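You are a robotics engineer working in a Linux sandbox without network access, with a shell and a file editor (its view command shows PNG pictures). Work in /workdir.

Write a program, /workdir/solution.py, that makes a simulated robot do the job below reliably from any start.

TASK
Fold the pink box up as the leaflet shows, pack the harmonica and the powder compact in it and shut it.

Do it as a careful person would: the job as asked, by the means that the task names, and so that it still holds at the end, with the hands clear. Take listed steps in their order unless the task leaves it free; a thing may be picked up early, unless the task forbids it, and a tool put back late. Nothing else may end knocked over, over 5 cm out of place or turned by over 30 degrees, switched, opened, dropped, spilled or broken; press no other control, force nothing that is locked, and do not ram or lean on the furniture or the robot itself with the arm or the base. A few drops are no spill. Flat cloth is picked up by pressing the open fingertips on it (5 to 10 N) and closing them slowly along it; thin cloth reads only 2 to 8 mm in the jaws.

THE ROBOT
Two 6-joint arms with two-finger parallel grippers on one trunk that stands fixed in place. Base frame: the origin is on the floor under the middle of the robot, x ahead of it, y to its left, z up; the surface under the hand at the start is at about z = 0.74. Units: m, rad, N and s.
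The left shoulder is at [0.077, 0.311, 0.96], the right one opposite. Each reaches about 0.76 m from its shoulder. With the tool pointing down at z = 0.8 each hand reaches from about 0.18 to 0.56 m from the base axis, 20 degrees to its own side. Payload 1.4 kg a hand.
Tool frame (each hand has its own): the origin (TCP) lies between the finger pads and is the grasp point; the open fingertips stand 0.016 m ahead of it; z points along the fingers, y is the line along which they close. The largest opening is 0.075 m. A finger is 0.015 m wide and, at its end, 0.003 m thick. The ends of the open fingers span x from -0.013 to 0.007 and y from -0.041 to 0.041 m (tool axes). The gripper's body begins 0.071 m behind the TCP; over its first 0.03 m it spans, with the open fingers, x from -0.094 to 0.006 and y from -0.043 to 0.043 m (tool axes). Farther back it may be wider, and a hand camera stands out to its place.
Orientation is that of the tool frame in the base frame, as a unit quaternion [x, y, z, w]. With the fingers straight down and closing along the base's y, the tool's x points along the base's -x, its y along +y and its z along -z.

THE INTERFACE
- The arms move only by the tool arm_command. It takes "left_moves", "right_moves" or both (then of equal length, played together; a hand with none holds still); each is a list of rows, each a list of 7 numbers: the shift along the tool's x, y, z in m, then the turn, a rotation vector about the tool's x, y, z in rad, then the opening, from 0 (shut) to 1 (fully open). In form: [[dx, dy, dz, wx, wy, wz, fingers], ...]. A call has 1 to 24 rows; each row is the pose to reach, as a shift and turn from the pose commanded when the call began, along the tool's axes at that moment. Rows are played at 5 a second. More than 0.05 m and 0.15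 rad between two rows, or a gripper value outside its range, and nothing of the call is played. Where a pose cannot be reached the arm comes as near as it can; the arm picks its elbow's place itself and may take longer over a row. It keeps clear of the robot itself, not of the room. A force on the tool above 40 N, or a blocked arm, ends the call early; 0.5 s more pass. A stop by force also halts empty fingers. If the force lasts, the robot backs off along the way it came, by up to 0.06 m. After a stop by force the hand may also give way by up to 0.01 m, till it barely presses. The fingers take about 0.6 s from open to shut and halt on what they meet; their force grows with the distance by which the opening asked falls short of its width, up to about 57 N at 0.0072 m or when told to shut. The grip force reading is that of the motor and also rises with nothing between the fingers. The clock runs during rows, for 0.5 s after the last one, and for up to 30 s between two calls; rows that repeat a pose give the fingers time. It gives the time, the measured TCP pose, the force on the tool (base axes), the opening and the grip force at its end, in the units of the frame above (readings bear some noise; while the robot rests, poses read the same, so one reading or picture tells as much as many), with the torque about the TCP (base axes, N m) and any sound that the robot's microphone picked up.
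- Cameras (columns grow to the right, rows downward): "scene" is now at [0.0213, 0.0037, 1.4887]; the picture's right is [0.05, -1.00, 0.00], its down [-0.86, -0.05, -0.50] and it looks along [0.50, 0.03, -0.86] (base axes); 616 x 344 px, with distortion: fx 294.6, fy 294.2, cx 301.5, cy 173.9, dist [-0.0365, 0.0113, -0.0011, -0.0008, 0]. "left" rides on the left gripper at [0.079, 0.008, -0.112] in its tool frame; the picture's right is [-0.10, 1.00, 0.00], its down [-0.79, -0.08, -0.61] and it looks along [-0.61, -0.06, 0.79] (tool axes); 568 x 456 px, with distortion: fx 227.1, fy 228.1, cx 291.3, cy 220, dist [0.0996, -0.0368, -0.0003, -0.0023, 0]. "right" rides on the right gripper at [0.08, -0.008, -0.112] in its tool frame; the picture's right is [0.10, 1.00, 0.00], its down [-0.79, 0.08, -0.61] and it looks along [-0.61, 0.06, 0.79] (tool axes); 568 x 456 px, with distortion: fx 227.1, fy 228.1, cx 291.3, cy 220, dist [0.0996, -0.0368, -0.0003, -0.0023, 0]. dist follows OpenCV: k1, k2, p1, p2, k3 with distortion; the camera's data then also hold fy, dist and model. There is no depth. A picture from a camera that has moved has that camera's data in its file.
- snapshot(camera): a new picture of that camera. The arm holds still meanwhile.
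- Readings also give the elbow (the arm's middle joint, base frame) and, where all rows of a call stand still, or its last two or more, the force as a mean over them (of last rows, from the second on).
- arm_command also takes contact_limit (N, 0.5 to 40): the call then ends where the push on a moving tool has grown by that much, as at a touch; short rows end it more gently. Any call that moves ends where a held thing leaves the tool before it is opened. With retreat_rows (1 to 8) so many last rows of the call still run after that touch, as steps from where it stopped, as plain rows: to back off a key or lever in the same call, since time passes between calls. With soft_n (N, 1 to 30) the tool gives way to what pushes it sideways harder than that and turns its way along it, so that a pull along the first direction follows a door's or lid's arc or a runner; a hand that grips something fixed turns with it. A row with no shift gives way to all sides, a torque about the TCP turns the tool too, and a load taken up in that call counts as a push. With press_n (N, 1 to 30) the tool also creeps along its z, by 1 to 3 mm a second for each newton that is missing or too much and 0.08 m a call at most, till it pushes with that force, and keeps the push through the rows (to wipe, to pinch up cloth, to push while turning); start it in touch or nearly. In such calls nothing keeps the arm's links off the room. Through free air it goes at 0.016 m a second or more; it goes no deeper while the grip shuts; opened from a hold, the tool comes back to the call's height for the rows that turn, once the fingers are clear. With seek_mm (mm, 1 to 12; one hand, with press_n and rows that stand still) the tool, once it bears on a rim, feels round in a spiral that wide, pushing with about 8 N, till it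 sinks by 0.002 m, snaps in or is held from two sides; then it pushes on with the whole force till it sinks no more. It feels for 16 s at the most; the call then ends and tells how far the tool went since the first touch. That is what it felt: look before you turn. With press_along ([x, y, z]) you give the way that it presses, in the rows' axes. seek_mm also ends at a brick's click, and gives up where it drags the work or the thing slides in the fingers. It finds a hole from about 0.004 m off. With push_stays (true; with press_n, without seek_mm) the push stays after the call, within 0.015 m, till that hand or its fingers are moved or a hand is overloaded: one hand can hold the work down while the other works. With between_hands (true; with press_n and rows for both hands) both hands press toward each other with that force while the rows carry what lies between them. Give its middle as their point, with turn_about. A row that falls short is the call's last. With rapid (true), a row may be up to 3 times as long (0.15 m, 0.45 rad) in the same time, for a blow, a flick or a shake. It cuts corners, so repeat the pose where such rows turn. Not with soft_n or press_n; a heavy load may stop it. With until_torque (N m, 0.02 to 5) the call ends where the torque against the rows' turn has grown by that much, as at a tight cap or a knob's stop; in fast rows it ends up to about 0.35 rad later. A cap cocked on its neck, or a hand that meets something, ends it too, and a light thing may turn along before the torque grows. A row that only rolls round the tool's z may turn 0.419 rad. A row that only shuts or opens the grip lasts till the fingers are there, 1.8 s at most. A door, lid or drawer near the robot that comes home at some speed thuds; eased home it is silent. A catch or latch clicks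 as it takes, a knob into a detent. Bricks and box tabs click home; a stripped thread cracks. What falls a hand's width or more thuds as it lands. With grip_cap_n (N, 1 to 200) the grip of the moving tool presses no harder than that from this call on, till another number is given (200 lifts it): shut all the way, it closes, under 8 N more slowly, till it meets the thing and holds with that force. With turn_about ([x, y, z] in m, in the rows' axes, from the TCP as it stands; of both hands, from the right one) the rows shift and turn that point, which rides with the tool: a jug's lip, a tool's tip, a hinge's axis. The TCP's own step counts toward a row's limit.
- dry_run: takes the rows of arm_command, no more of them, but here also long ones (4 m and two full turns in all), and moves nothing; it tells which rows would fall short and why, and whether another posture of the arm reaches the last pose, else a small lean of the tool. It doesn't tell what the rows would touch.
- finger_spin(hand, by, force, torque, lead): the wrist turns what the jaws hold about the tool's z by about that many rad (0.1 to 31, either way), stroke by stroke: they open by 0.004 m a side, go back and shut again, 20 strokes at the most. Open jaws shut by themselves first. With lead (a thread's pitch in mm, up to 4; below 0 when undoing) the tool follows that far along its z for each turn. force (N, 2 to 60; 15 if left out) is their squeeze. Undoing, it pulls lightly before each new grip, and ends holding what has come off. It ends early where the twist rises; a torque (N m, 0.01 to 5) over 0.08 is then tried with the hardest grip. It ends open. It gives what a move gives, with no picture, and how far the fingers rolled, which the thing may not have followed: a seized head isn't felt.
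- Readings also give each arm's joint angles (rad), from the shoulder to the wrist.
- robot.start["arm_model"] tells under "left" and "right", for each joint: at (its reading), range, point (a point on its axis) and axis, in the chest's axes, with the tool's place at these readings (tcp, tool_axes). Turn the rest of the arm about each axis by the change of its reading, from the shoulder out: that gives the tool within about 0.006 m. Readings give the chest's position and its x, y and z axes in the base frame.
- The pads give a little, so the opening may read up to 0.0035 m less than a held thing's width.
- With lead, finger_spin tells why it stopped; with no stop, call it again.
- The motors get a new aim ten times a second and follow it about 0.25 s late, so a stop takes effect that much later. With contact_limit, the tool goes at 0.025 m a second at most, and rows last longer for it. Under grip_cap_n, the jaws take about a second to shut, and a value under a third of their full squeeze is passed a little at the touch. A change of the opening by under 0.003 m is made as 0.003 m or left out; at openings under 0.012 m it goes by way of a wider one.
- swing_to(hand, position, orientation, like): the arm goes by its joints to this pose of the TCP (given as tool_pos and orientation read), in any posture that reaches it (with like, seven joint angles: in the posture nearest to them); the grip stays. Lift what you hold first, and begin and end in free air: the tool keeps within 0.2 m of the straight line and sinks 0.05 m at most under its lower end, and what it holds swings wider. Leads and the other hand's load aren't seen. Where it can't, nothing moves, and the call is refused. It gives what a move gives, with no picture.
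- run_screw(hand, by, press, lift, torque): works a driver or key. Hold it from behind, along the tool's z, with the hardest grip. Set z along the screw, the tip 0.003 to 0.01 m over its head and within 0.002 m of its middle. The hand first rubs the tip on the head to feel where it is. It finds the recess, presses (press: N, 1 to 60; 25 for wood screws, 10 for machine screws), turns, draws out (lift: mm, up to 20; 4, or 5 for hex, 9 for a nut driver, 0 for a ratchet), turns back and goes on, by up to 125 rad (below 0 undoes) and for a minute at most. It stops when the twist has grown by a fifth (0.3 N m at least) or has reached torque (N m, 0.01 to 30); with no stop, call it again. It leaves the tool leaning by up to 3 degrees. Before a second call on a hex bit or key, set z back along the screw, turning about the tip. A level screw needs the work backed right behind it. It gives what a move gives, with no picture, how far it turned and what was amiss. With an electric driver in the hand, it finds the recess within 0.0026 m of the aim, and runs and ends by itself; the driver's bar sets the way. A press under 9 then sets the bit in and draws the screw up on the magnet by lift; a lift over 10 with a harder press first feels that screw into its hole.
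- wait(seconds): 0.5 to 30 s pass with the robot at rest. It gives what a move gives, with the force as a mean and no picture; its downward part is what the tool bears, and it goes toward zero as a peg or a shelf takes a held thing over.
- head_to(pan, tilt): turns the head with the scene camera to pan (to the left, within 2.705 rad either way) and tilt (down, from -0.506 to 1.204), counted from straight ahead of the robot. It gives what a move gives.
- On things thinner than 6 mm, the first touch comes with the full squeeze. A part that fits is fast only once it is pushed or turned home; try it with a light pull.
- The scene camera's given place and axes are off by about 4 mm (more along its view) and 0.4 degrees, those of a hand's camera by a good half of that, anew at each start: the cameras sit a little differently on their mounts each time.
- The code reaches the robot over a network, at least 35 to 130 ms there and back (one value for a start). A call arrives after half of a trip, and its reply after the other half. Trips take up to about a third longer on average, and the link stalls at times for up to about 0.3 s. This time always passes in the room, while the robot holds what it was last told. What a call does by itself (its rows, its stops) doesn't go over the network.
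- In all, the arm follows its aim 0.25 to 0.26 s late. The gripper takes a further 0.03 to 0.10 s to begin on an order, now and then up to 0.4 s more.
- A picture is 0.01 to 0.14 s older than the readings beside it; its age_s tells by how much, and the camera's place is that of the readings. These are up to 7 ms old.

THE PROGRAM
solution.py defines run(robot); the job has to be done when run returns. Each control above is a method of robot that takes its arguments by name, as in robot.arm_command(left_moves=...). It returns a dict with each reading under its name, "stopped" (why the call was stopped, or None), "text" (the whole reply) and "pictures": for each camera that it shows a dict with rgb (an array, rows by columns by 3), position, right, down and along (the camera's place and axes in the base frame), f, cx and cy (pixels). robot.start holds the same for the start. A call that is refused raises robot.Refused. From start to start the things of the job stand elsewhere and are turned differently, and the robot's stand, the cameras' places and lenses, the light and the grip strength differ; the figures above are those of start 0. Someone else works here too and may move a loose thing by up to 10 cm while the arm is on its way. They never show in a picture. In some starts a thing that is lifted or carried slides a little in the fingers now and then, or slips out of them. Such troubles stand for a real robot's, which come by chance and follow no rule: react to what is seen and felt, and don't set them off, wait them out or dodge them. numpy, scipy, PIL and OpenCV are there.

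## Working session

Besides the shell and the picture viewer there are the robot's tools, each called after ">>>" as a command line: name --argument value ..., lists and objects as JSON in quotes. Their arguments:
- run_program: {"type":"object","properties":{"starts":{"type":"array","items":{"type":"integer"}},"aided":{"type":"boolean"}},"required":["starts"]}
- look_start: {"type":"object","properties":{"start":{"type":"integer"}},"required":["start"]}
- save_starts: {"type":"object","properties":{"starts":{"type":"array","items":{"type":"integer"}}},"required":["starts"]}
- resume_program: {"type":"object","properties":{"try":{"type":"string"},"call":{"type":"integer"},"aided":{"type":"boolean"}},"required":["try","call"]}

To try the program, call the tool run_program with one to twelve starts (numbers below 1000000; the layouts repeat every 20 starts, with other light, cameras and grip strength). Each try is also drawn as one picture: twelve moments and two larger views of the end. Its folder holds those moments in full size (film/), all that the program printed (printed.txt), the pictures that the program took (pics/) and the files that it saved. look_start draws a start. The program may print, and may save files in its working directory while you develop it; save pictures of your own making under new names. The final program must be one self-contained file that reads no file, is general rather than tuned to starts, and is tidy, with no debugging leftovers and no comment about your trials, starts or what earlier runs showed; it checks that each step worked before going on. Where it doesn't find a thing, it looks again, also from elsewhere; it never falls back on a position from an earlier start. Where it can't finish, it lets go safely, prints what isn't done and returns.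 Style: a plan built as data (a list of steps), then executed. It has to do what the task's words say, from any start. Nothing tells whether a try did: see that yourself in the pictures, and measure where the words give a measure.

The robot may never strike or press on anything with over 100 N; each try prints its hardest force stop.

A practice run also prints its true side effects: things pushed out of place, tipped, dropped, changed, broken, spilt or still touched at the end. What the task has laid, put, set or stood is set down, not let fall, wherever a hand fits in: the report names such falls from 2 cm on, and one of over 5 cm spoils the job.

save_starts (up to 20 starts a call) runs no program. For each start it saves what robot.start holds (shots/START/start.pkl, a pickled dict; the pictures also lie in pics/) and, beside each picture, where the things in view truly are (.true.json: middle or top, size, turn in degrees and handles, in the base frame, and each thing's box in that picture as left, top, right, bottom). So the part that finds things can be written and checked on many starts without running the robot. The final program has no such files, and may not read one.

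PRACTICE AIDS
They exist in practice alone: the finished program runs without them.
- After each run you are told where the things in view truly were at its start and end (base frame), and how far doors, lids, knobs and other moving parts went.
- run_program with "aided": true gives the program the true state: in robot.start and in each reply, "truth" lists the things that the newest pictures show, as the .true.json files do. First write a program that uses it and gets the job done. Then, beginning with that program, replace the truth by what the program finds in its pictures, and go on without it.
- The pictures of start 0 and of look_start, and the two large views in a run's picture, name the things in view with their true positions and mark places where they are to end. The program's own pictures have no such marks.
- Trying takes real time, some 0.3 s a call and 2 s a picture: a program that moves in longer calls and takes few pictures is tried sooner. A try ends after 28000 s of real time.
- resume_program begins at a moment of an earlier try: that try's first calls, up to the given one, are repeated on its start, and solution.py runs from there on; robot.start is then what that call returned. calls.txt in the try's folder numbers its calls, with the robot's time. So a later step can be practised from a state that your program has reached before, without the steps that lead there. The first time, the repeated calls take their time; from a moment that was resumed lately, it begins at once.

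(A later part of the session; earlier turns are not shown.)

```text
start 709: the program ran to its end; ended at 858 s after 499 calls; force stops 0; side effects: none; picture: runs/127_start709/film.png
truly, at the start (base frame, m): pink box middle [0.331, -0.015, 0.741], turned 0.0 degrees; harmonica middle [0.513, 0.227, 0.749], turned 18.0 degrees; pink box inside top [0.331, -0.013, 0.743], turned 0.0 degrees; powder compact middle [0.532, -0.206, 0.748], turned -120.0 degrees; cedar ring middle [0.285, 0.505, 0.79], turned -81.0 degrees; cedar block middle [0.245, -0.435, 0.779], turned -73.0 degrees; brush middle [0.32, -0.435, 0.784], turned -88.0 degrees; folded orange t-shirt middle [0.286, 0.51, 0.771], turned -89.0 degrees; folded grey shorts middle [0.286, -0.432, 0.763], turned -89.0 degrees; folded red t-shirt middle [0.285, 0.502, 0.75], turned -91.0 degrees; folded black shorts middle [0.273, -0.442, 0.747], turned -91.0 degrees; pink box lid flap middle [0.333, 0.289, 0.741], turned to 0.0 degrees (shut 90.0, open 0.0); green t-shirt middle [0.52, -0.401, 0.776], its own corners (two of the hem, then the upper outer ends) [[0.441, -0.405, 0.745], [0.513, -0.397, 0.745], [0.569, -0.499, 0.745], [0.465, -0.324, 0.745]], the middle of its top edge [0.604, -0.424, 0.749], 21% lying open; blue shorts middle [0.521, 0.48, 0.775], its own corners (two of the hem, then the upper outer ends) [[0.472, 0.496, 0.745], [0.514, 0.38, 0.745], [0.555, 0.428, 0.745], [0.552, 0.473, 0.745]], the middle of its top edge [0.615, 0.509, 0.749], 26% lying open; tub middle [0.517, 0.48, 0.777], turned -90.0 degrees; white tray middle [0.517, -0.41, 0.765], turned -90.0 degrees
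truly, at the end (base frame, m): pink box middle [0.367, -0.062, 0.741], turned -5.0 degrees; harmonica middle [0.368, -0.033, 0.752], turned -4.0 degrees; pink box inside top [0.367, -0.06, 0.743], turned -5.0 degrees; powder compact middle [0.365, -0.087, 0.751], turned 62.0 degrees; brush middle [0.32, -0.435, 0.784], turned -88.0 degrees; cedar block middle [0.245, -0.435, 0.779], turned -73.0 degrees; folded grey shorts middle [0.286, -0.432, 0.763], turned -89.0 degrees; cedar ring middle [0.285, 0.505, 0.79], turned -81.0 degrees; folded black shorts middle [0.273, -0.442, 0.747], turned -91.0 degrees; folded orange t-shirt middle [0.286, 0.51, 0.771], turned -89.0 degrees; folded red t-shirt middle [0.285, 0.502, 0.75], turned -91.0 degrees; pink box wall top middle [0.361, -0.135, 0.8], turned to 90.6 degrees (shut 90.0, open 0.0); green t-shirt middle [0.52, -0.401, 0.776], its own corners (two of the hem, then the upper outer ends) [[0.441, -0.405, 0.745], [0.513, -0.397, 0.745], [0.569, -0.499, 0.745], [0.465, -0.324, 0.745]], the middle of its top edge [0.604, -0.424, 0.749], 21% lying open; pink box front wall middle [0.361, -0.138, 0.771], turned to 89.5 degrees (shut 90.0, open 0.0); pink box left front ear middle [0.309, -0.13, 0.771], turned to 89.6 degrees (shut 90.0, open 0.0); pink box inner wall middle [0.361, -0.131, 0.771], turned to 88.7 degrees (shut 90.0, open 0.0)
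truly, parts that move: pink box lid flap turns from 90 (shut) to 0 (open) degrees: 0 at the start, -9.9 to 142.2 on the way, 87.5 at the end; pink box inner wall turns from 90 (shut) to 0 (open) degrees: -0 at the start, -0 to 106.8 on the way, 88.7 at the end; pink box wall top turns from 90 (shut) to 0 (open) degrees: -0 at the start, -0.4 to 96.9 on the way, 90.6 at the end; pink box lid turns from 90 (shut) to 0 (open) degrees: 0 at the start, -9.3 to 93.2 on the way, 92.3 at the end; pink box left lid wing turns from 90 (shut) to 0 (open) degrees: 0 at the start, 0 to 172 on the way, 91.7 at the end; pink box back wall turns from 90 (shut) to 0 (open) degrees: -0 at the start, -0.9 to 90.4 on the way, 87.9 at the end; pink box left back ear turns from 90 (shut) to 0 (open) degrees: 0 at the start, -31 to 172.1 on the way, 89.6 at the end; pink box right back ear turns from 90 (shut) to 0 (open) degrees: 0 at the start, -30.2 to 172 on the way, 89.5 at the end
#430 Trouble while trying to pack the powder compact: the powder compact is not in the jaws
#448 Trouble while trying to pack the powder compact: the powder compact is not in the jaws
#498 reached the end 498

start 711: the program ran to its end; ended at 824 s after 467 calls; force stops 0; side effects: none; picture: runs/127_start711/film.png
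truly, at the start (base frame, m): pink box middle [0.334, 0.03, 0.741], turned -5.0 degrees; harmonica middle [0.569, 0.133, 0.749], turned 43.0 degrees; pink box inside top [0.334, 0.032, 0.743], turned -5.0 degrees; powder compact middle [0.578, -0.184, 0.748], turned -107.0 degrees; brush middle [0.37, -0.485, 0.784], turned -88.0 degrees; cedar block middle [0.295, -0.485, 0.779], turned -73.0 degrees; folded grey shorts middle [0.336, -0.482, 0.763], turned -89.0 degrees; cedar ring middle [0.335, 0.455, 0.79], turned -81.0 degrees; folded black shorts middle [0.323, -0.492, 0.747], turned -91.0 degrees; folded orange t-shirt middle [0.336, 0.46, 0.771], turned -89.0 degrees; folded red t-shirt middle [0.335, 0.452, 0.75], turned -91.0 degrees; pink box lid flap middle [0.358, 0.333, 0.741], turned to 0.0 degrees (shut 90.0, open 0.0); green t-shirt middle [0.57, -0.451, 0.776], its own corners (two of the hem, then the upper outer ends) [[0.491, -0.455, 0.745], [0.563, -0.447, 0.745], [0.619, -0.549, 0.745], [0.515, -0.374, 0.745]], the middle of its top edge [0.654, -0.474, 0.749], 21% lying open; pink box left lid wing middle [0.252, 0.248, 0.741], turned to 0.0 degrees (shut 90.0, open 0.0); white tray middle [0.567, -0.46, 0.765], turned -90.0 degrees; pink box lid middle [0.351, 0.237, 0.741], turned to -0.0 degrees (shut 90.0, open 0.0)
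truly, at the end (base frame, m): pink box middle [0.381, -0.1, 0.741], turned -5.0 degrees; harmonica middle [0.379, -0.071, 0.752], turned -4.0 degrees; cedar ring middle [0.335, 0.455, 0.79], turned -81.0 degrees; cedar block middle [0.295, -0.485, 0.779], turned -73.0 degrees; folded orange t-shirt middle [0.336, 0.46, 0.771], turned -89.0 degrees; brush middle [0.37, -0.485, 0.784], turned -88.0 degrees; folded grey shorts middle [0.336, -0.482, 0.763], turned -89.0 degrees; folded red t-shirt middle [0.335, 0.452, 0.75], turned -91.0 degrees; folded black shorts middle [0.323, -0.492, 0.747], turned -91.0 degrees; pink box wall top middle [0.375, -0.174, 0.801], turned to 88.8 degrees (shut 90.0, open 0.0); pink box left front ear middle [0.323, -0.169, 0.771], turned to 89.6 degrees (shut 90.0, open 0.0); pink box front wall middle [0.375, -0.177, 0.771], turned to 89.5 degrees (shut 90.0, open 0.0); pink box lid flap middle [0.376, -0.165, 0.776], turned to 87.8 degrees (shut 90.0, open 0.0); pink box inner wall middle [0.375, -0.17, 0.771], turned to 90.5 degrees (shut 90.0, open 0.0); pink box lid middle [0.381, -0.093, 0.801], turned to 92.0 degrees (shut 90.0, open 0.0); pink box left lid wing middle [0.305, -0.091, 0.778], turned to 91.8 degrees (shut 90.0, open 0.0)
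truly, parts that move: pink box lid flap turns from 90 (shut) to 0 (open) degrees: 0 at the start, -10.2 to 144.7 on the way, 87.8 at the end; pink box left lid wing turns from 90 (shut) to 0 (open) degrees: 0 at the start, 0 to 172 on the way, 91.8 at the end; pink box lid turns from 90 (shut) to 0 (open) degrees: -0 at the start, -10.1 to 92.6 on the way, 92 at the end; pink box inner wall turns from 90 (shut) to 0 (open) degrees: 0 at the start, 0 to 110.8 on the way, 90.5 at the end; pink box wall top turns from 90 (shut) to 0 (open) degrees: 0 at the start, -0.5 to 97.3 on the way, 88.8 at the end; pink box right lid wing turns from 90 (shut) to 0 (open) degrees: 0 at the start, 0 to 172 on the way, 97.7 at the end; pink box back wall turns from 90 (shut) to 0 (open) degrees: 0 at the start, -1.1 to 90.5 on the way, 87.9 at the end; pink box left back ear turns from 90 (shut) to 0 (open) degrees: 0 at the start, -35.7 to 172.1 on the way, 90.4 at the end
#466 reached the end 466

start 715: the program ran to its end; ended at 883 s after 515 calls; force stops 0; side effects: none; picture: runs/127_start715/film.png
truly, at the start (base frame, m): pink box middle [0.346, 0.005, 0.741], turned 11.0 degrees; harmonica middle [0.534, 0.226, 0.749], turned -171.0 degrees; pink box inside top [0.346, 0.007, 0.743], turned 11.0 degrees; powder compact middle [0.552, -0.183, 0.748], turned -84.0 degrees; brush middle [0.32, -0.485, 0.784], turned -88.0 degrees; cedar block middle [0.245, -0.485, 0.779], turned -73.0 degrees; folded grey shorts middle [0.286, -0.482, 0.763], turned -89.0 degrees; cedar ring middle [0.285, 0.455, 0.79], turned -81.0 degrees; folded black shorts middle [0.273, -0.492, 0.747], turned -91.0 degrees; folded orange t-shirt middle [0.286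, 0.46, 0.771], turned -89.0 degrees; folded red t-shirt middle [0.285, 0.452, 0.75], turned -91.0 degrees; pink box lid flap middle [0.287, 0.303, 0.741], turned to 0.0 degrees (shut 90.0, open 0.0); green t-shirt middle [0.52, -0.451, 0.776], its own corners (two of the hem, then the upper outer ends) [[0.441, -0.455, 0.745], [0.513, -0.447, 0.745], [0.569, -0.549, 0.745], [0.465, -0.374, 0.745]], the middle of its top edge [0.604, -0.474, 0.749], 21% lying open; white tray middle [0.517, -0.46, 0.765], turned -90.0 degrees; blue shorts middle [0.521, 0.43, 0.775], its own corners (two of the hem, then the upper outer ends) [[0.472, 0.446, 0.745], [0.514, 0.33, 0.745], [0.555, 0.378, 0.745], [0.552, 0.423, 0.745]], the middle of its top edge [0.615, 0.459, 0.749], 26% lying open; tub middle [0.517, 0.43, 0.777], turned -90.0 degrees
truly, at the end (base frame, m): pink box middle [0.376, -0.119, 0.741], turned -4.0 degrees; harmonica middle [0.377, -0.087, 0.752], turned 177.0 degrees; pink box inside top [0.376, -0.117, 0.743], turned -4.0 degrees; powder compact middle [0.368, -0.143, 0.751], turned -55.0 degrees; cedar ring middle [0.285, 0.455, 0.79], turned -81.0 degrees; folded orange t-shirt middle [0.286, 0.46, 0.771], turned -89.0 degrees; brush middle [0.32, -0.485, 0.784], turned -88.0 degrees; cedar block middle [0.245, -0.485, 0.779], turned -73.0 degrees; folded red t-shirt middle [0.285, 0.452, 0.75], turned -91.0 degrees; folded grey shorts middle [0.286, -0.482, 0.763], turned -89.0 degrees; pink box wall top middle [0.371, -0.192, 0.801], turned to 87.1 degrees (shut 90.0, open 0.0); folded black shorts middle [0.273, -0.492, 0.747], turned -91.0 degrees; pink box left front ear middle [0.319, -0.189, 0.771], turned to 89.6 degrees (shut 90.0, open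 0.0); pink box front wall middle [0.371, -0.196, 0.771], turned to 89.5 degrees (shut 90.0, open 0.0); pink box inner wall middle [0.371, -0.189, 0.772], turned to 92.2 degrees (shut 90.0, open 0.0); pink box lid flap middle [0.371, -0.184, 0.775], turned to 87.5 degrees (shut 90.0, open 0.0)
truly, parts that move: pink box lid flap turns from 90 (shut) to 0 (open) degrees: 0 at the start, -9.6 to 143.3 on the way, 87.5 at the end; pink box inner wall turns from 90 (shut) to 0 (open) degrees: -0 at the start, -0 to 108.5 on the way, 92.2 at the end; pink box lid turns from 90 (shut) to 0 (open) degrees: 0 at the start, -8 to 92.3 on the way, 92.3 at the end; pink box right lid wing turns from 90 (shut) to 0 (open) degrees: 0 at the start, 0 to 172 on the way, 97.7 at the end; pink box left lid wing turns from 90 (shut) to 0 (open) degrees: 0 at the start, 0 to 172 on the way, 91.7 at the end; pink box back wall turns from 90 (shut) to 0 (open) degrees: -0 at the start, -2.2 to 90.4 on the way, 87.9 at the end; pink box right back ear turns from 90 (shut) to 0 (open) degrees: 0 at the start, -33.1 to 172.1 on the way, 89.5 at the end; pink box left back ear turns from 90 (shut) to 0 (open) degrees: 0 at the start, -34.5 to 172.1 on the way, 90.4 at the end
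#44 Trouble while trying to make room for the blank: the powder compact is not in the jaws
#514 reached the end 514

start 716: the program ran to its end; ended at 791 s after 465 calls; force stops 0; side effects: none; picture: runs/127_start716/film.png
truly, at the start (base frame, m): pink box middle [0.419, 0.035, 0.741], turned -14.0 degrees; harmonica middle [0.587, 0.359, 0.749], turned -105.0 degrees; pink box inside top [0.42, 0.036, 0.743], turned -14.0 degrees; powder compact middle [0.61, -0.089, 0.748], turned -106.0 degrees; cedar ring middle [0.335, 0.605, 0.79], turned -81.0 degrees; cedar block middle [0.295, -0.335, 0.779], turned -73.0 degrees; folded orange t-shirt middle [0.336, 0.61, 0.771], turned -89.0 degrees; brush middle [0.37, -0.335, 0.784], turned -88.0 degrees; folded red t-shirt middle [0.335, 0.602, 0.75], turned -91.0 degrees; folded grey shorts middle [0.336, -0.332, 0.763], turned -89.0 degrees; folded black shorts middle [0.323, -0.342, 0.747], turned -91.0 degrees; blue shorts middle [0.571, 0.58, 0.775], its own corners (two of the hem, then the upper outer ends) [[0.522, 0.596, 0.745], [0.564, 0.48, 0.745], [0.605, 0.528, 0.745], [0.602, 0.573, 0.745]], the middle of its top edge [0.665, 0.609, 0.749], 26% lying open; tub middle [0.567, 0.58, 0.777], turned -90.0 degrees; green t-shirt middle [0.57, -0.301, 0.776], its own corners (two of the hem, then the upper outer ends) [[0.491, -0.305, 0.745], [0.563, -0.297, 0.745], [0.619, -0.399, 0.745], [0.515, -0.224, 0.745]], the middle of its top edge [0.654, -0.324, 0.749], 21% lying open; white tray middle [0.567, -0.31, 0.765], turned -90.0 degrees; pink box lid flap middle [0.494, 0.329, 0.741], turned to 0.0 degrees (shut 90.0, open 0.0)
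truly, at the end (base frame, m): pink box middle [0.379, 0.007, 0.741], turned -5.0 degrees; harmonica middle [0.388, 0.036, 0.752], turned 177.0 degrees; pink box inside top [0.379, 0.009, 0.743], turned -5.0 degrees; powder compact middle [0.374, -0.02, 0.751], turned -18.0 degrees; cedar block middle [0.295, -0.335, 0.779], turned -73.0 degrees; brush middle [0.37, -0.335, 0.784], turned -88.0 degrees; folded grey shorts middle [0.336, -0.332, 0.763], turned -89.0 degrees; folded black shorts middle [0.323, -0.342, 0.747], turned -91.0 degrees; cedar ring middle [0.335, 0.605, 0.79], turned -81.0 degrees; folded orange t-shirt middle [0.336, 0.61, 0.771], turned -89.0 degrees; folded red t-shirt middle [0.335, 0.602, 0.75], turned -91.0 degrees; pink box left back ear middle [0.333, 0.084, 0.771], turned to 89.9 degrees (shut 90.0, open 0.0); green t-shirt middle [0.57, -0.301, 0.776], its own corners (two of the hem, then the upper outer ends) [[0.491, -0.305, 0.745], [0.563, -0.297, 0.745], [0.619, -0.399, 0.745], [0.515, -0.224, 0.745]], the middle of its top edge [0.654, -0.324, 0.749], 21% lying open; pink box wall top middle [0.373, -0.066, 0.801], turned to 83.2 degrees (shut 90.0, open 0.0); pink box back wall middle [0.386, 0.084, 0.771], turned to 88.0 degrees (shut 90.0, open 0.0); white tray middle [0.567, -0.31, 0.765], turned -90.0 degrees
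truly, parts that move: pink box lid flap turns from 90 (shut) to 0 (open) degrees: 0 at the start, -10.4 to 138.5 on the way, 86.6 at the end; pink box inner wall turns from 90 (shut) to 0 (open) degrees: -0 at the start, -0 to 100.5 on the way, 96 at the end; pink box left lid wing turns from 90 (shut) to 0 (open) degrees: 0 at the start, 0 to 172 on the way, 91.8 at the end; pink box left back ear turns from 90 (shut) to 0 (open) degrees: 0 at the start, -33.9 to 172 on the way, 89.9 at the end; pink box lid turns from 90 (shut) to 0 (open) degrees: 0 at the start, -23.9 to 94.2 on the way, 93.2 at the end; pink box back wall turns from 90 (shut) to 0 (open) degrees: -0 at the start, -5.2 to 90.4 on the way, 88 at the end; pink box left side turns from 90 (shut) to 0 (open) degrees: -0 at the start, -0 to 150.8 on the way, 89.7 at the end; pink box right back ear turns from 90 (shut) to 0 (open) degrees: 0 at the start, -27 to 172.1 on the way, 89.5 at the end
#464 reached the end 464

start 717: the program ran to its end; ended at 890 s after 522 calls; force stops 1, the hardest at 40 N; side effects: none; picture: runs/127_start717/film.png
truly, at the start (base frame, m): pink box middle [0.337, 0.015, 0.741], turned 13.0 degrees; harmonica middle [0.53, 0.145, 0.749], turned -82.0 degrees; pink box inside top [0.336, 0.017, 0.743], turned 13.0 degrees; powder compact middle [0.559, -0.231, 0.748], turned -105.0 degrees; pink box back wall middle [0.314, 0.119, 0.741], turned to -0.0 degrees (shut 90.0, open 0.0); pink box lid middle [0.292, 0.218, 0.741], turned to 0.0 degrees (shut 90.0, open 0.0); pink box right lid wing middle [0.388, 0.242, 0.741], turned to 0.0 degrees (shut 90.0, open 0.0); pink box right back ear middle [0.423, 0.139, 0.741], turned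 to 0.0 degrees (shut 90.0, open 0.0); cedar block middle [0.245, -0.485, 0.779], turned -73.0 degrees; brush middle [0.32, -0.485, 0.784], turned -88.0 degrees; folded grey shorts middle [0.286, -0.482, 0.763], turned -89.0 degrees; pink box left lid wing middle [0.194, 0.199, 0.741], turned to 0.0 degrees (shut 90.0, open 0.0); pink box lid flap middle [0.271, 0.311, 0.741], turned to 0.0 degrees (shut 90.0, open 0.0); pink box left back ear middle [0.206, 0.091, 0.741], turned to 0.0 degrees (shut 90.0, open 0.0); pink box right side middle [0.445, 0.039, 0.741], turned to -0.0 degrees (shut 90.0, open 0.0); folded black shorts middle [0.273, -0.492, 0.747], turned -91.0 degrees
truly, at the end (base frame, m): pink box middle [0.37, -0.102, 0.741], turned -3.0 degrees; harmonica middle [0.369, -0.073, 0.752], turned -2.0 degrees; pink box inside top [0.37, -0.1, 0.743], turned -3.0 degrees; powder compact middle [0.368, -0.129, 0.751], turned -16.0 degrees; cedar ring middle [0.285, 0.455, 0.79], turned -81.0 degrees; folded orange t-shirt middle [0.286, 0.46, 0.771], turned -89.0 degrees; brush middle [0.32, -0.485, 0.784], turned -88.0 degrees; cedar block middle [0.245, -0.485, 0.779], turned -73.0 degrees; folded red t-shirt middle [0.285, 0.452, 0.75], turned -91.0 degrees; folded grey shorts middle [0.286, -0.482, 0.763], turned -89.0 degrees; folded black shorts middle [0.273, -0.492, 0.747], turned -91.0 degrees; pink box wall top middle [0.366, -0.175, 0.8], turned to 91.3 degrees (shut 90.0, open 0.0); pink box left front ear middle [0.314, -0.172, 0.771], turned to 89.6 degrees (shut 90.0, open 0.0); pink box front wall middle [0.366, -0.178, 0.771], turned to 89.5 degrees (shut 90.0, open 0.0); pink box inner wall middle [0.366, -0.171, 0.771], turned to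 88.0 degrees (shut 90.0, open 0.0); pink box lid flap middle [0.367, -0.167, 0.775], turned to 87.5 degrees (shut 90.0, open 0.0)
truly, parts that move: pink box back wall turns from 90 (shut) to 0 (open) degrees: -0 at the start, -1.2 to 90.4 on the way, 87.9 at the end; pink box lid turns from 90 (shut) to 0 (open) degrees: 0 at the start, -10 to 92.9 on the way, 92.4 at the end; pink box right lid wing turns from 90 (shut) to 0 (open) degrees: 0 at the start, 0 to 172 on the way, 97.6 at the end; pink box right back ear turns from 90 (shut) to 0 (open) degrees: 0 at the start, -37.2 to 172.1 on the way, 89.5 at the end; pink box left lid wing turns from 90 (shut) to 0 (open) degrees: 0 at the start, 0 to 172 on the way, 91.8 at the end; pink box lid flap turns from 90 (shut) to 0 (open) degrees: 0 at the start, -9 to 141.9 on the way, 87.5 at the end; pink box left back ear turns from 90 (shut) to 0 (open) degrees: 0 at the start, -30.8 to 172.1 on the way, 89.9 at the end; pink box right side turns from 90 (shut) to 0 (open) degrees: -0 at the start, -0 to 151.9 on the way, 90 at the end
#78 Trouble while trying to fold the near side up: the left arm's move ended early: stopped in row 5 (right hand): the force on the tool passed its limit at 40 N (the readings are from after the stop); the commanded pose is now the measured one
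#521 reached the end 521

start 718: the program ran to its end; ended at 852 s after 501 calls; force stops 0; side effects: none; picture: runs/127_start718/film.png
truly, at the start (base frame, m): pink box middle [0.34, -0.044, 0.741], turned 12.0 degrees; harmonica middle [0.511, 0.229, 0.749], turned -52.0 degrees; pink box inside top [0.34, -0.042, 0.743], turned 12.0 degrees; powder compact middle [0.546, -0.201, 0.748], turned -85.0 degrees; cedar ring middle [0.285, 0.505, 0.79], turned -81.0 degrees; folded orange t-shirt middle [0.286, 0.51, 0.771], turned -89.0 degrees; cedar block middle [0.245, -0.435, 0.779], turned -73.0 degrees; folded red t-shirt middle [0.285, 0.502, 0.75], turned -91.0 degrees; brush middle [0.32, -0.435, 0.784], turned -88.0 degrees; folded grey shorts middle [0.286, -0.432, 0.763], turned -89.0 degrees; folded black shorts middle [0.273, -0.442, 0.747], turned -91.0 degrees; pink box lid flap middle [0.276, 0.253, 0.741], turned to 0.0 degrees (shut 90.0, open 0.0); blue shorts middle [0.521, 0.48, 0.775], its own corners (two of the hem, then the upper outer ends) [[0.472, 0.496, 0.745], [0.514, 0.38, 0.745], [0.555, 0.428, 0.745], [0.552, 0.473, 0.745]], the middle of its top edge [0.615, 0.509, 0.749], 26% lying open; tub middle [0.517, 0.48, 0.777], turned -90.0 degrees; green t-shirt middle [0.52, -0.401, 0.776], its own corners (two of the hem, then the upper outer ends) [[0.441, -0.405, 0.745], [0.513, -0.397, 0.745], [0.569, -0.499, 0.745], [0.465, -0.324, 0.745]], the middle of its top edge [0.604, -0.424, 0.749], 21% lying open; white tray middle [0.517, -0.41, 0.765], turned -90.0 degrees
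truly, at the end (base frame, m): pink box middle [0.381, -0.058, 0.741], turned -5.0 degrees; harmonica middle [0.381, -0.029, 0.752], turned -5.0 degrees; pink box inside top [0.381, -0.056, 0.743], turned -5.0 degrees; powder compact middle [0.378, -0.084, 0.751], turned -58.0 degrees; brush middle [0.32, -0.435, 0.784], turned -88.0 degrees; cedar block middle [0.245, -0.435, 0.779], turned -73.0 degrees; folded grey shorts middle [0.286, -0.432, 0.763], turned -89.0 degrees; cedar ring middle [0.285, 0.505, 0.79], turned -81.0 degrees; folded black shorts middle [0.273, -0.442, 0.747], turned -91.0 degrees; folded orange t-shirt middle [0.286, 0.51, 0.771], turned -89.0 degrees; folded red t-shirt middle [0.285, 0.502, 0.75], turned -91.0 degrees; pink box wall top middle [0.375, -0.131, 0.8], turned to 91.6 degrees (shut 90.0, open 0.0); green t-shirt middle [0.52, -0.401, 0.776], its own corners (two of the hem, then the upper outer ends) [[0.441, -0.405, 0.745], [0.513, -0.397, 0.745], [0.569, -0.499, 0.745], [0.465, -0.324, 0.745]], the middle of its top edge [0.604, -0.424, 0.749], 21% lying open; pink box left front ear middle [0.323, -0.127, 0.771], turned to 89.6 degrees (shut 90.0, open 0.0); pink box front wall middle [0.375, -0.135, 0.771], turned to 89.5 degrees (shut 90.0, open 0.0); pink box inner wall middle [0.375, -0.127, 0.771], turned to 87.7 degrees (shut 90.0, open 0.0)
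truly, parts that move: pink box lid flap turns from 90 (shut) to 0 (open) degrees: 0 at the start, -9.4 to 139.9 on the way, 87.2 at the end; pink box inner wall turns from 90 (shut) to 0 (open) degrees: -0 at the start, -0 to 102.8 on the way, 87.7 at the end; pink box wall top turns from 90 (shut) to 0 (open) degrees: -0 at the start, -0.4 to 97.7 on the way, 91.6 at the end; pink box left front ear turns from 90 (shut) to 0 (open) degrees: -0 at the start, -32.1 to 162.1 on the way, 89.6 at the end; pink box right lid wing turns from 90 (shut) to 0 (open) degrees: 0 at the start, 0 to 172 on the way, 97.4 at the end; pink box back wall turns from 90 (shut) to 0 (open) degrees: -0 at the start, -1 to 90.4 on the way, 87.9 at the end; pink box right back ear turns from 90 (shut) to 0 (open) degrees: 0 at the start, -28.4 to 172.1 on the way, 89.5 at the end; pink box lid turns from 90 (shut) to 0 (open) degrees: 0 at the start, -9.6 to 94 on the way, 92.6 at the end
#234 Trouble while trying to roll the inner wall in: the right arm's move ended early: stopped in row 1 (right hand): the held thing left the tool; the commanded pose is now the measured one
#500 reached the end 500
```

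```bash
cd /workdir; cat src/*.py > dev/clean_128.py; grep -n "lid=-\|back=-\|tilt[2-9]" runs/127_start716/log.txt runs/126_start716/log.txt | cut -c1-200; sed -n '/== 15/,/== 17/p' runs/127_start716/log.txt | grep -v let_go | cut -c1-150; grep -n "click" runs/127_start7*/log.txt | cut -c10-120
```

```text
runs/127_start716/log.txt:378:#401 s(202, 273) box(378,8,-5) err[-8.1 -0.4 -0.3] w-=92/103 lid=-2/-0
runs/126_start716/log.txt:374:#395 s(207, 276) box(374,8,-4) err[-6.9 -0.1 -1.1] w-=92/104 lid=-2/-0
== 15 press the tabs home @231 t=393.1
#236 seat_tabs:10 l at [ 62 -59  94] off [ 0 -3  1] o [0 0 0] F [-7  5  0] gap 0.0 g44
#237 l(38, 61) box(363,73,5) err[-9.4 -3.   0.2] front=90/90 inner=100/92 rim=80/88 s-=89/90
#238 touch_down:2 l at [ 63 -73  75] off [ 1 -2  0] o [0 0 0] F [-3  2  0] gap 0.0 g44
#239 touch_down:4 l at [ 62 -72  65] off [ 0 -1  2] o [0 0 0] F [ 6 -2 10] gap 0.0 g45
#240 seat_tabs:19 l at [ 62   0 142] off [ 0  1 -1] o [0 0 0] F [ 0 -1 -1] gap 0.0 g45
#242 seat_tabs:21 r at [-31 -71  99] off [ 1 -2 -1] o [ 0  0 -1] F [-3 -2 -2] gap 43.3 g0
== 16 make room for the lid @242 t=417.8
    middle_of_table 142
    seek [577.5 358.   75.6]
    free_spot None
    seek [604.5 -86.    0. ]
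    free_spot None
== 17 fold the back wall up @248 t=422.9
start700/log.txt:212:  #235 ! heard: click, click
start702/log.txt:207:  #230 ! heard: click, click
start703/log.txt:227:  #247 ! heard: click, click
start705/log.txt:236:  #255 ! heard: click, click
start706/log.txt:253:  #272 ! heard: click, click
start707/log.txt:213:  #232 ! heard: click, click
start709/log.txt:221:  #240 ! heard: click, click
start711/log.txt:216:  #236 ! heard: click, click
start715/log.txt:277:  #298 ! heard: click, click
start716/log.txt:212:  #231 ! heard: click, click
start717/log.txt:229:  #253 ! heard: click, click
start718/log.txt:254:  #275 ! heard: click, click
```

View /workdir/runs/127_start716/film.png

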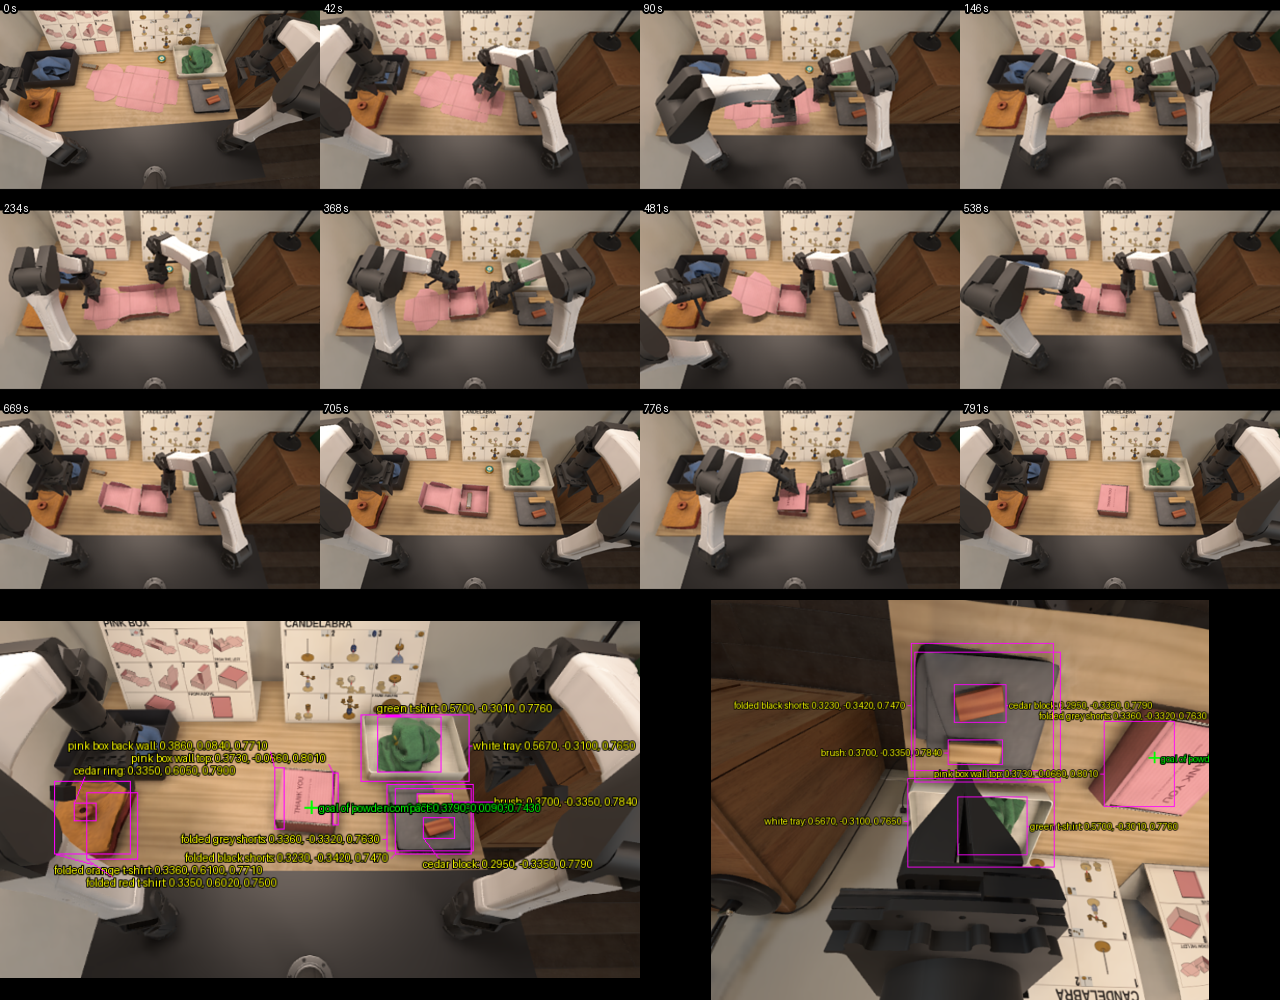

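```bash
cd /workdir; sed -n '/== 21/,/== 24/p' runs/127_start716/log.txt | grep -v "let_go\|pry_up\|touch_down" | cut -c1-150; echo; sed -n '/== 22/,/== 23/p' runs/127_start707/log.txt | grep -v "let_go\|pry_up\|touch_down" | cut -c1-150; sed -n '/== 25/,$p' runs/127_start716/log.txt | grep -v "let_go\|pry_up\|touch_down" | cut -c1-150 | head -14;  sed -n '/== 25/,$p' runs/127_start707/log.txt | grep  "tip_lid" | cut -c1-150
```

```text
== 21 fold the flap @360 t=605.8
#362 fold_lying:4 l at [-39 267  53] off [1 0 2] o [0 0 0] F [-2  0  2] gap 74.9 g0
#363 l(97, 164) box(377,9,-4) err[-7.7  2.7  0.1] inner=98/92 rim=82/88 w-=97/103
#377 l(67, 137) box(377,9,-4) err[-7.7  2.8  0.1] inner=98/92 rim=82/88 flap=12/14 w-=97/103
#381 pinch_up:5 l at [-38 244  45] off [ 2 -4  3] o [-1  0  0] F [-1  1 10] gap 2.0 g58
#382 press_flat:8 l at [-38 250  35] off [ 2 -3  5] o [-1  0  0] F [-3  1  7] gap 2.0 g58
#383 press_flat:8 l at [-39 252  28] off [ 1 -2 -1] o [-1  0  0] F [ 3 -2  0] gap 14.0 g0
#384 press_flat:10 l at [-40 302  33] off [0 1 0] o [0 0 0] F [2 0 0] gap 28.5 g0
#385 press_flat:11 l at [-41 268  94] off [-1  1  1] o [0 0 0] F [-4 -2 -1] gap 74.9 g0
#386 l(84, 163) box(377,7,-4) err[-4.7  1.1  0.2] inner=98/92 rim=83/88 flap=74/74 w-=97/103
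    evidence 0.96
== 22 raise the back wall and the lid again @386 t=647.5
#388 raise_lid:9 l at [-73 205  76] off [0 0 2] o [0 0 0] F [0 1 2] gap 40.2 g0
#389 l(101, 147) box(377,7,-4) err[-5.3 -0.8 -0.3] inner=98/92 rim=83/88 w-=97/103
#390 raise_lid:11 l at [-73 204  40] off [-1 -1  1] o [0 0 0] F [2 1 1] gap 40.2 g0
#391 raise_lid:12 l at [-75 206  38] off [-3  1 -1] o [0 0 0] F [1 0 0] gap 2.3 g30
#392 raise_lid:13 l at [-78  99 129] off [ 0  3 -4] o [1 0 0] F [-1  5 -4] gap 2.3 g18
#393 raise_lid:15 l at [-74 151 101] off [  1 -14  -2] o [-3  0  0] F [ 0 -3  1] gap 2.7 g18
#394 raise_lid:16 l at [-74 164 173] off [-1 -1  1] o [-1  1  0] F [ 1  0 -4] gap 29.6 g0
#396 s(167, 242) box(378,8,-5) err[-8.2 -0.  -0.5] inner=98/92 rim=83/88 back=12/10 w-=92/103
== 23 pack the harmonica @396 t=669.1
    seek [577.5 358.   73.9]
#401 s(202, 273) box(378,8,-5) err[-8.1 -0.4 -0.3] w-=92/103 lid=-2/-0
    best_grasp (74, 24, 0)
#403 take:6 l at [171 369  65] off [-3  1 -5] o [0 1 0] F [2 1 1] gap 74.5 g0
    seek [581.5 354.5  73.9]
#405 take:18 l at [175 367  27] off [-4  2 -2] o [0 1 0] F [-7  1  2] gap 58.5 g0
#406 take:20 l at [180 366   7] off [2 1 2] o [ 0 -1  0] F [1 1 2] gap 58.5 g0
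#407 take:21 l at [180 366   6] off [1 1 1] o [0 0 0] F [-2  0  2] gap 26.5 g21
#408 carry:4 l at [181 367 120] off [1 1 1] o [ 0 -1  0] F [-6  0 -2] gap 26.5 g21
#410 pack:9 l at [-3 28 92] off [-3 -1 -3] o [0 1 0] F [-3  2  0] gap 26.5 g21
#411 l(113, 147) box(378,8,-5) err[-3.6 -0.2  0.5] be+=89/94 rim=82/88 inner=97/92 w-=92/103 harm[382.  34. 837.]y175t1
#412 set_down:4 l at [-2 30 21] off [-2  1 -2] o [0 1 0] F [-1  0  1] gap 26.5 g21
#413 set_down:7 l at [-3 30  8] off [-3  1  1] o [0 1 0] F [-2  1  5] gap 26.5 g21
#414 set_down:8 l at [-1 31  8] off [-1  2  1] o [0 0 0] F [-2  1  3] gap 41.3 g0
#415 set_down:10 l at [  4  28 118] off [ 4 -1  1] o [0 0 0] F [ 1  0 -4] gap 41.3 g0
#417 s(202, 279) box(378,7,-5) err[-7.7 -0.5 -0.1] w-=92/103 harm[386.  35. 752.]y176
    seek [379.5  35.5   0. ]
== 24 pack the powder compact @418 t=705.1

== 22 raise the back wall and the lid again @364 t=616.1
#366 raise_lid:9 l at [-72 205  73] off [ 1  0 -1] o [0 0 0] F [1 0 2] gap 39.8 g0
#367 l(80, 114) box(368,12,-4) err[ 1.7 -0.   0.4] w-=98/104
#368 raise_lid:11 l at [-72 205  38] off [ 1  0 -1] o [0 0 0] F [0 1 2] gap 39.8 g0
#369 raise_lid:12 l at [-72 205  37] off [ 0  0 -2] o [0 0 0] F [-1  0  1] gap 2.5 g19
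#370 raise_lid:13 l at [-78  98 128] off [ 0  2 -6] o [0 1 0] F [-2  5 -3] gap 2.7 g15
#371 raise_lid:15 l at [-73 151 101] off [  2 -13  -1] o [-3  0  0] F [ 2 -3  3] gap 2.7 g16
#372 raise_lid:16 l at [-75 163 172] off [-2 -2  0] o [-1  0  0] F [ 0 -1 -3] gap 29.5 g0
#374 s(162, 272) box(368,12,-4) err[ 1.9 -1.5 -0.5] back=7/5 w-=92/104
== 23 pack the harmonica @374 t=639.4
== 25 shut the lid @437 t=736.4
#439 hold_front:4 r at [ 29 -33  88] off [-1  0  0] o [ 0  0 -1] F [3 1 2] gap 49.5 g0
#440 r(58, 91) box(378,7,-5) err[-9.6  0.9  0.5] rim=82/88 inner=97/92 be+=89/94 w-=92/103
#441 hold_front:6 r at [ 29 -34  29] off [-1 -1  1] o [ 0  0 -1] F [-1 -1  1] gap 49.5 g0
#442 hold_front:7 r at [ 28 -35  26] off [-2 -2 -2] o [ 0  0 -1] F [-2 -2  0] gap 8.6 g58
#443 hold_front:12 r at [ 28 -37  22] off [-2 -4 -6] o [-1  0 -1] F [-1  0 18] gap 8.6 g58
#445 tip_lid:8 l at [ 15 277  39] off [0 0 0] o [0 0 0] F [-3 -2  1] gap 0.0 g30
#446 tip_lid:9 l at [ 16 224 144] off [ 1  1 -2] o [ 1 -1  0] F [ 3  1 -1] gap 0.0 g30
#447 tip_lid:10 l at [ 13  26 159] off [-2 -2 -1] o [0 1 0] F [-9  2  1] gap 0.0 g30
#448 lower_lid:3 r at [ 27 -79  26] off [-3 -1 -2] o [-1  0 -1] F [-2 -2  1] gap 8.6 g58
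#449 lower_lid:4 r at [ 29 -80  47] off [-1 -2  0] o [0 0 0] F [2 0 0] gap 25.4 g0
#450 lower_lid:6 l at [ 13  -8 131] off [-2 -3 -2] o [0 1 0] F [-2  1  1] gap 0.0 g30
#451 lower_lid:15 l at [ 13 -14 122] off [-2  0 -6] o [1 1 0] F [-4  2  0] gap 0.0 g30
#452 lower_lid:16 r at [  25 -108   90] off [ 0 -1  0] o [ 0  0 -1] F [ 4  1 -2] gap 0.0 g42
#423 tip_lid:8 l at [ 14 281  27] off [-1  1 -1] o [1 0 0] F [-2 -2  2] gap 0.0 g35
#424 tip_lid:9 l at [ 15 224 143] off [ 0  1 -2] o [0 0 0] F [-4 -2 -1] gap 0.0 g35
#425 tip_lid:10 l at [ 15  27 158] off [ 0 -1 -1] o [0 0 0] F [-1  2  1] gap 0.0 g35
```

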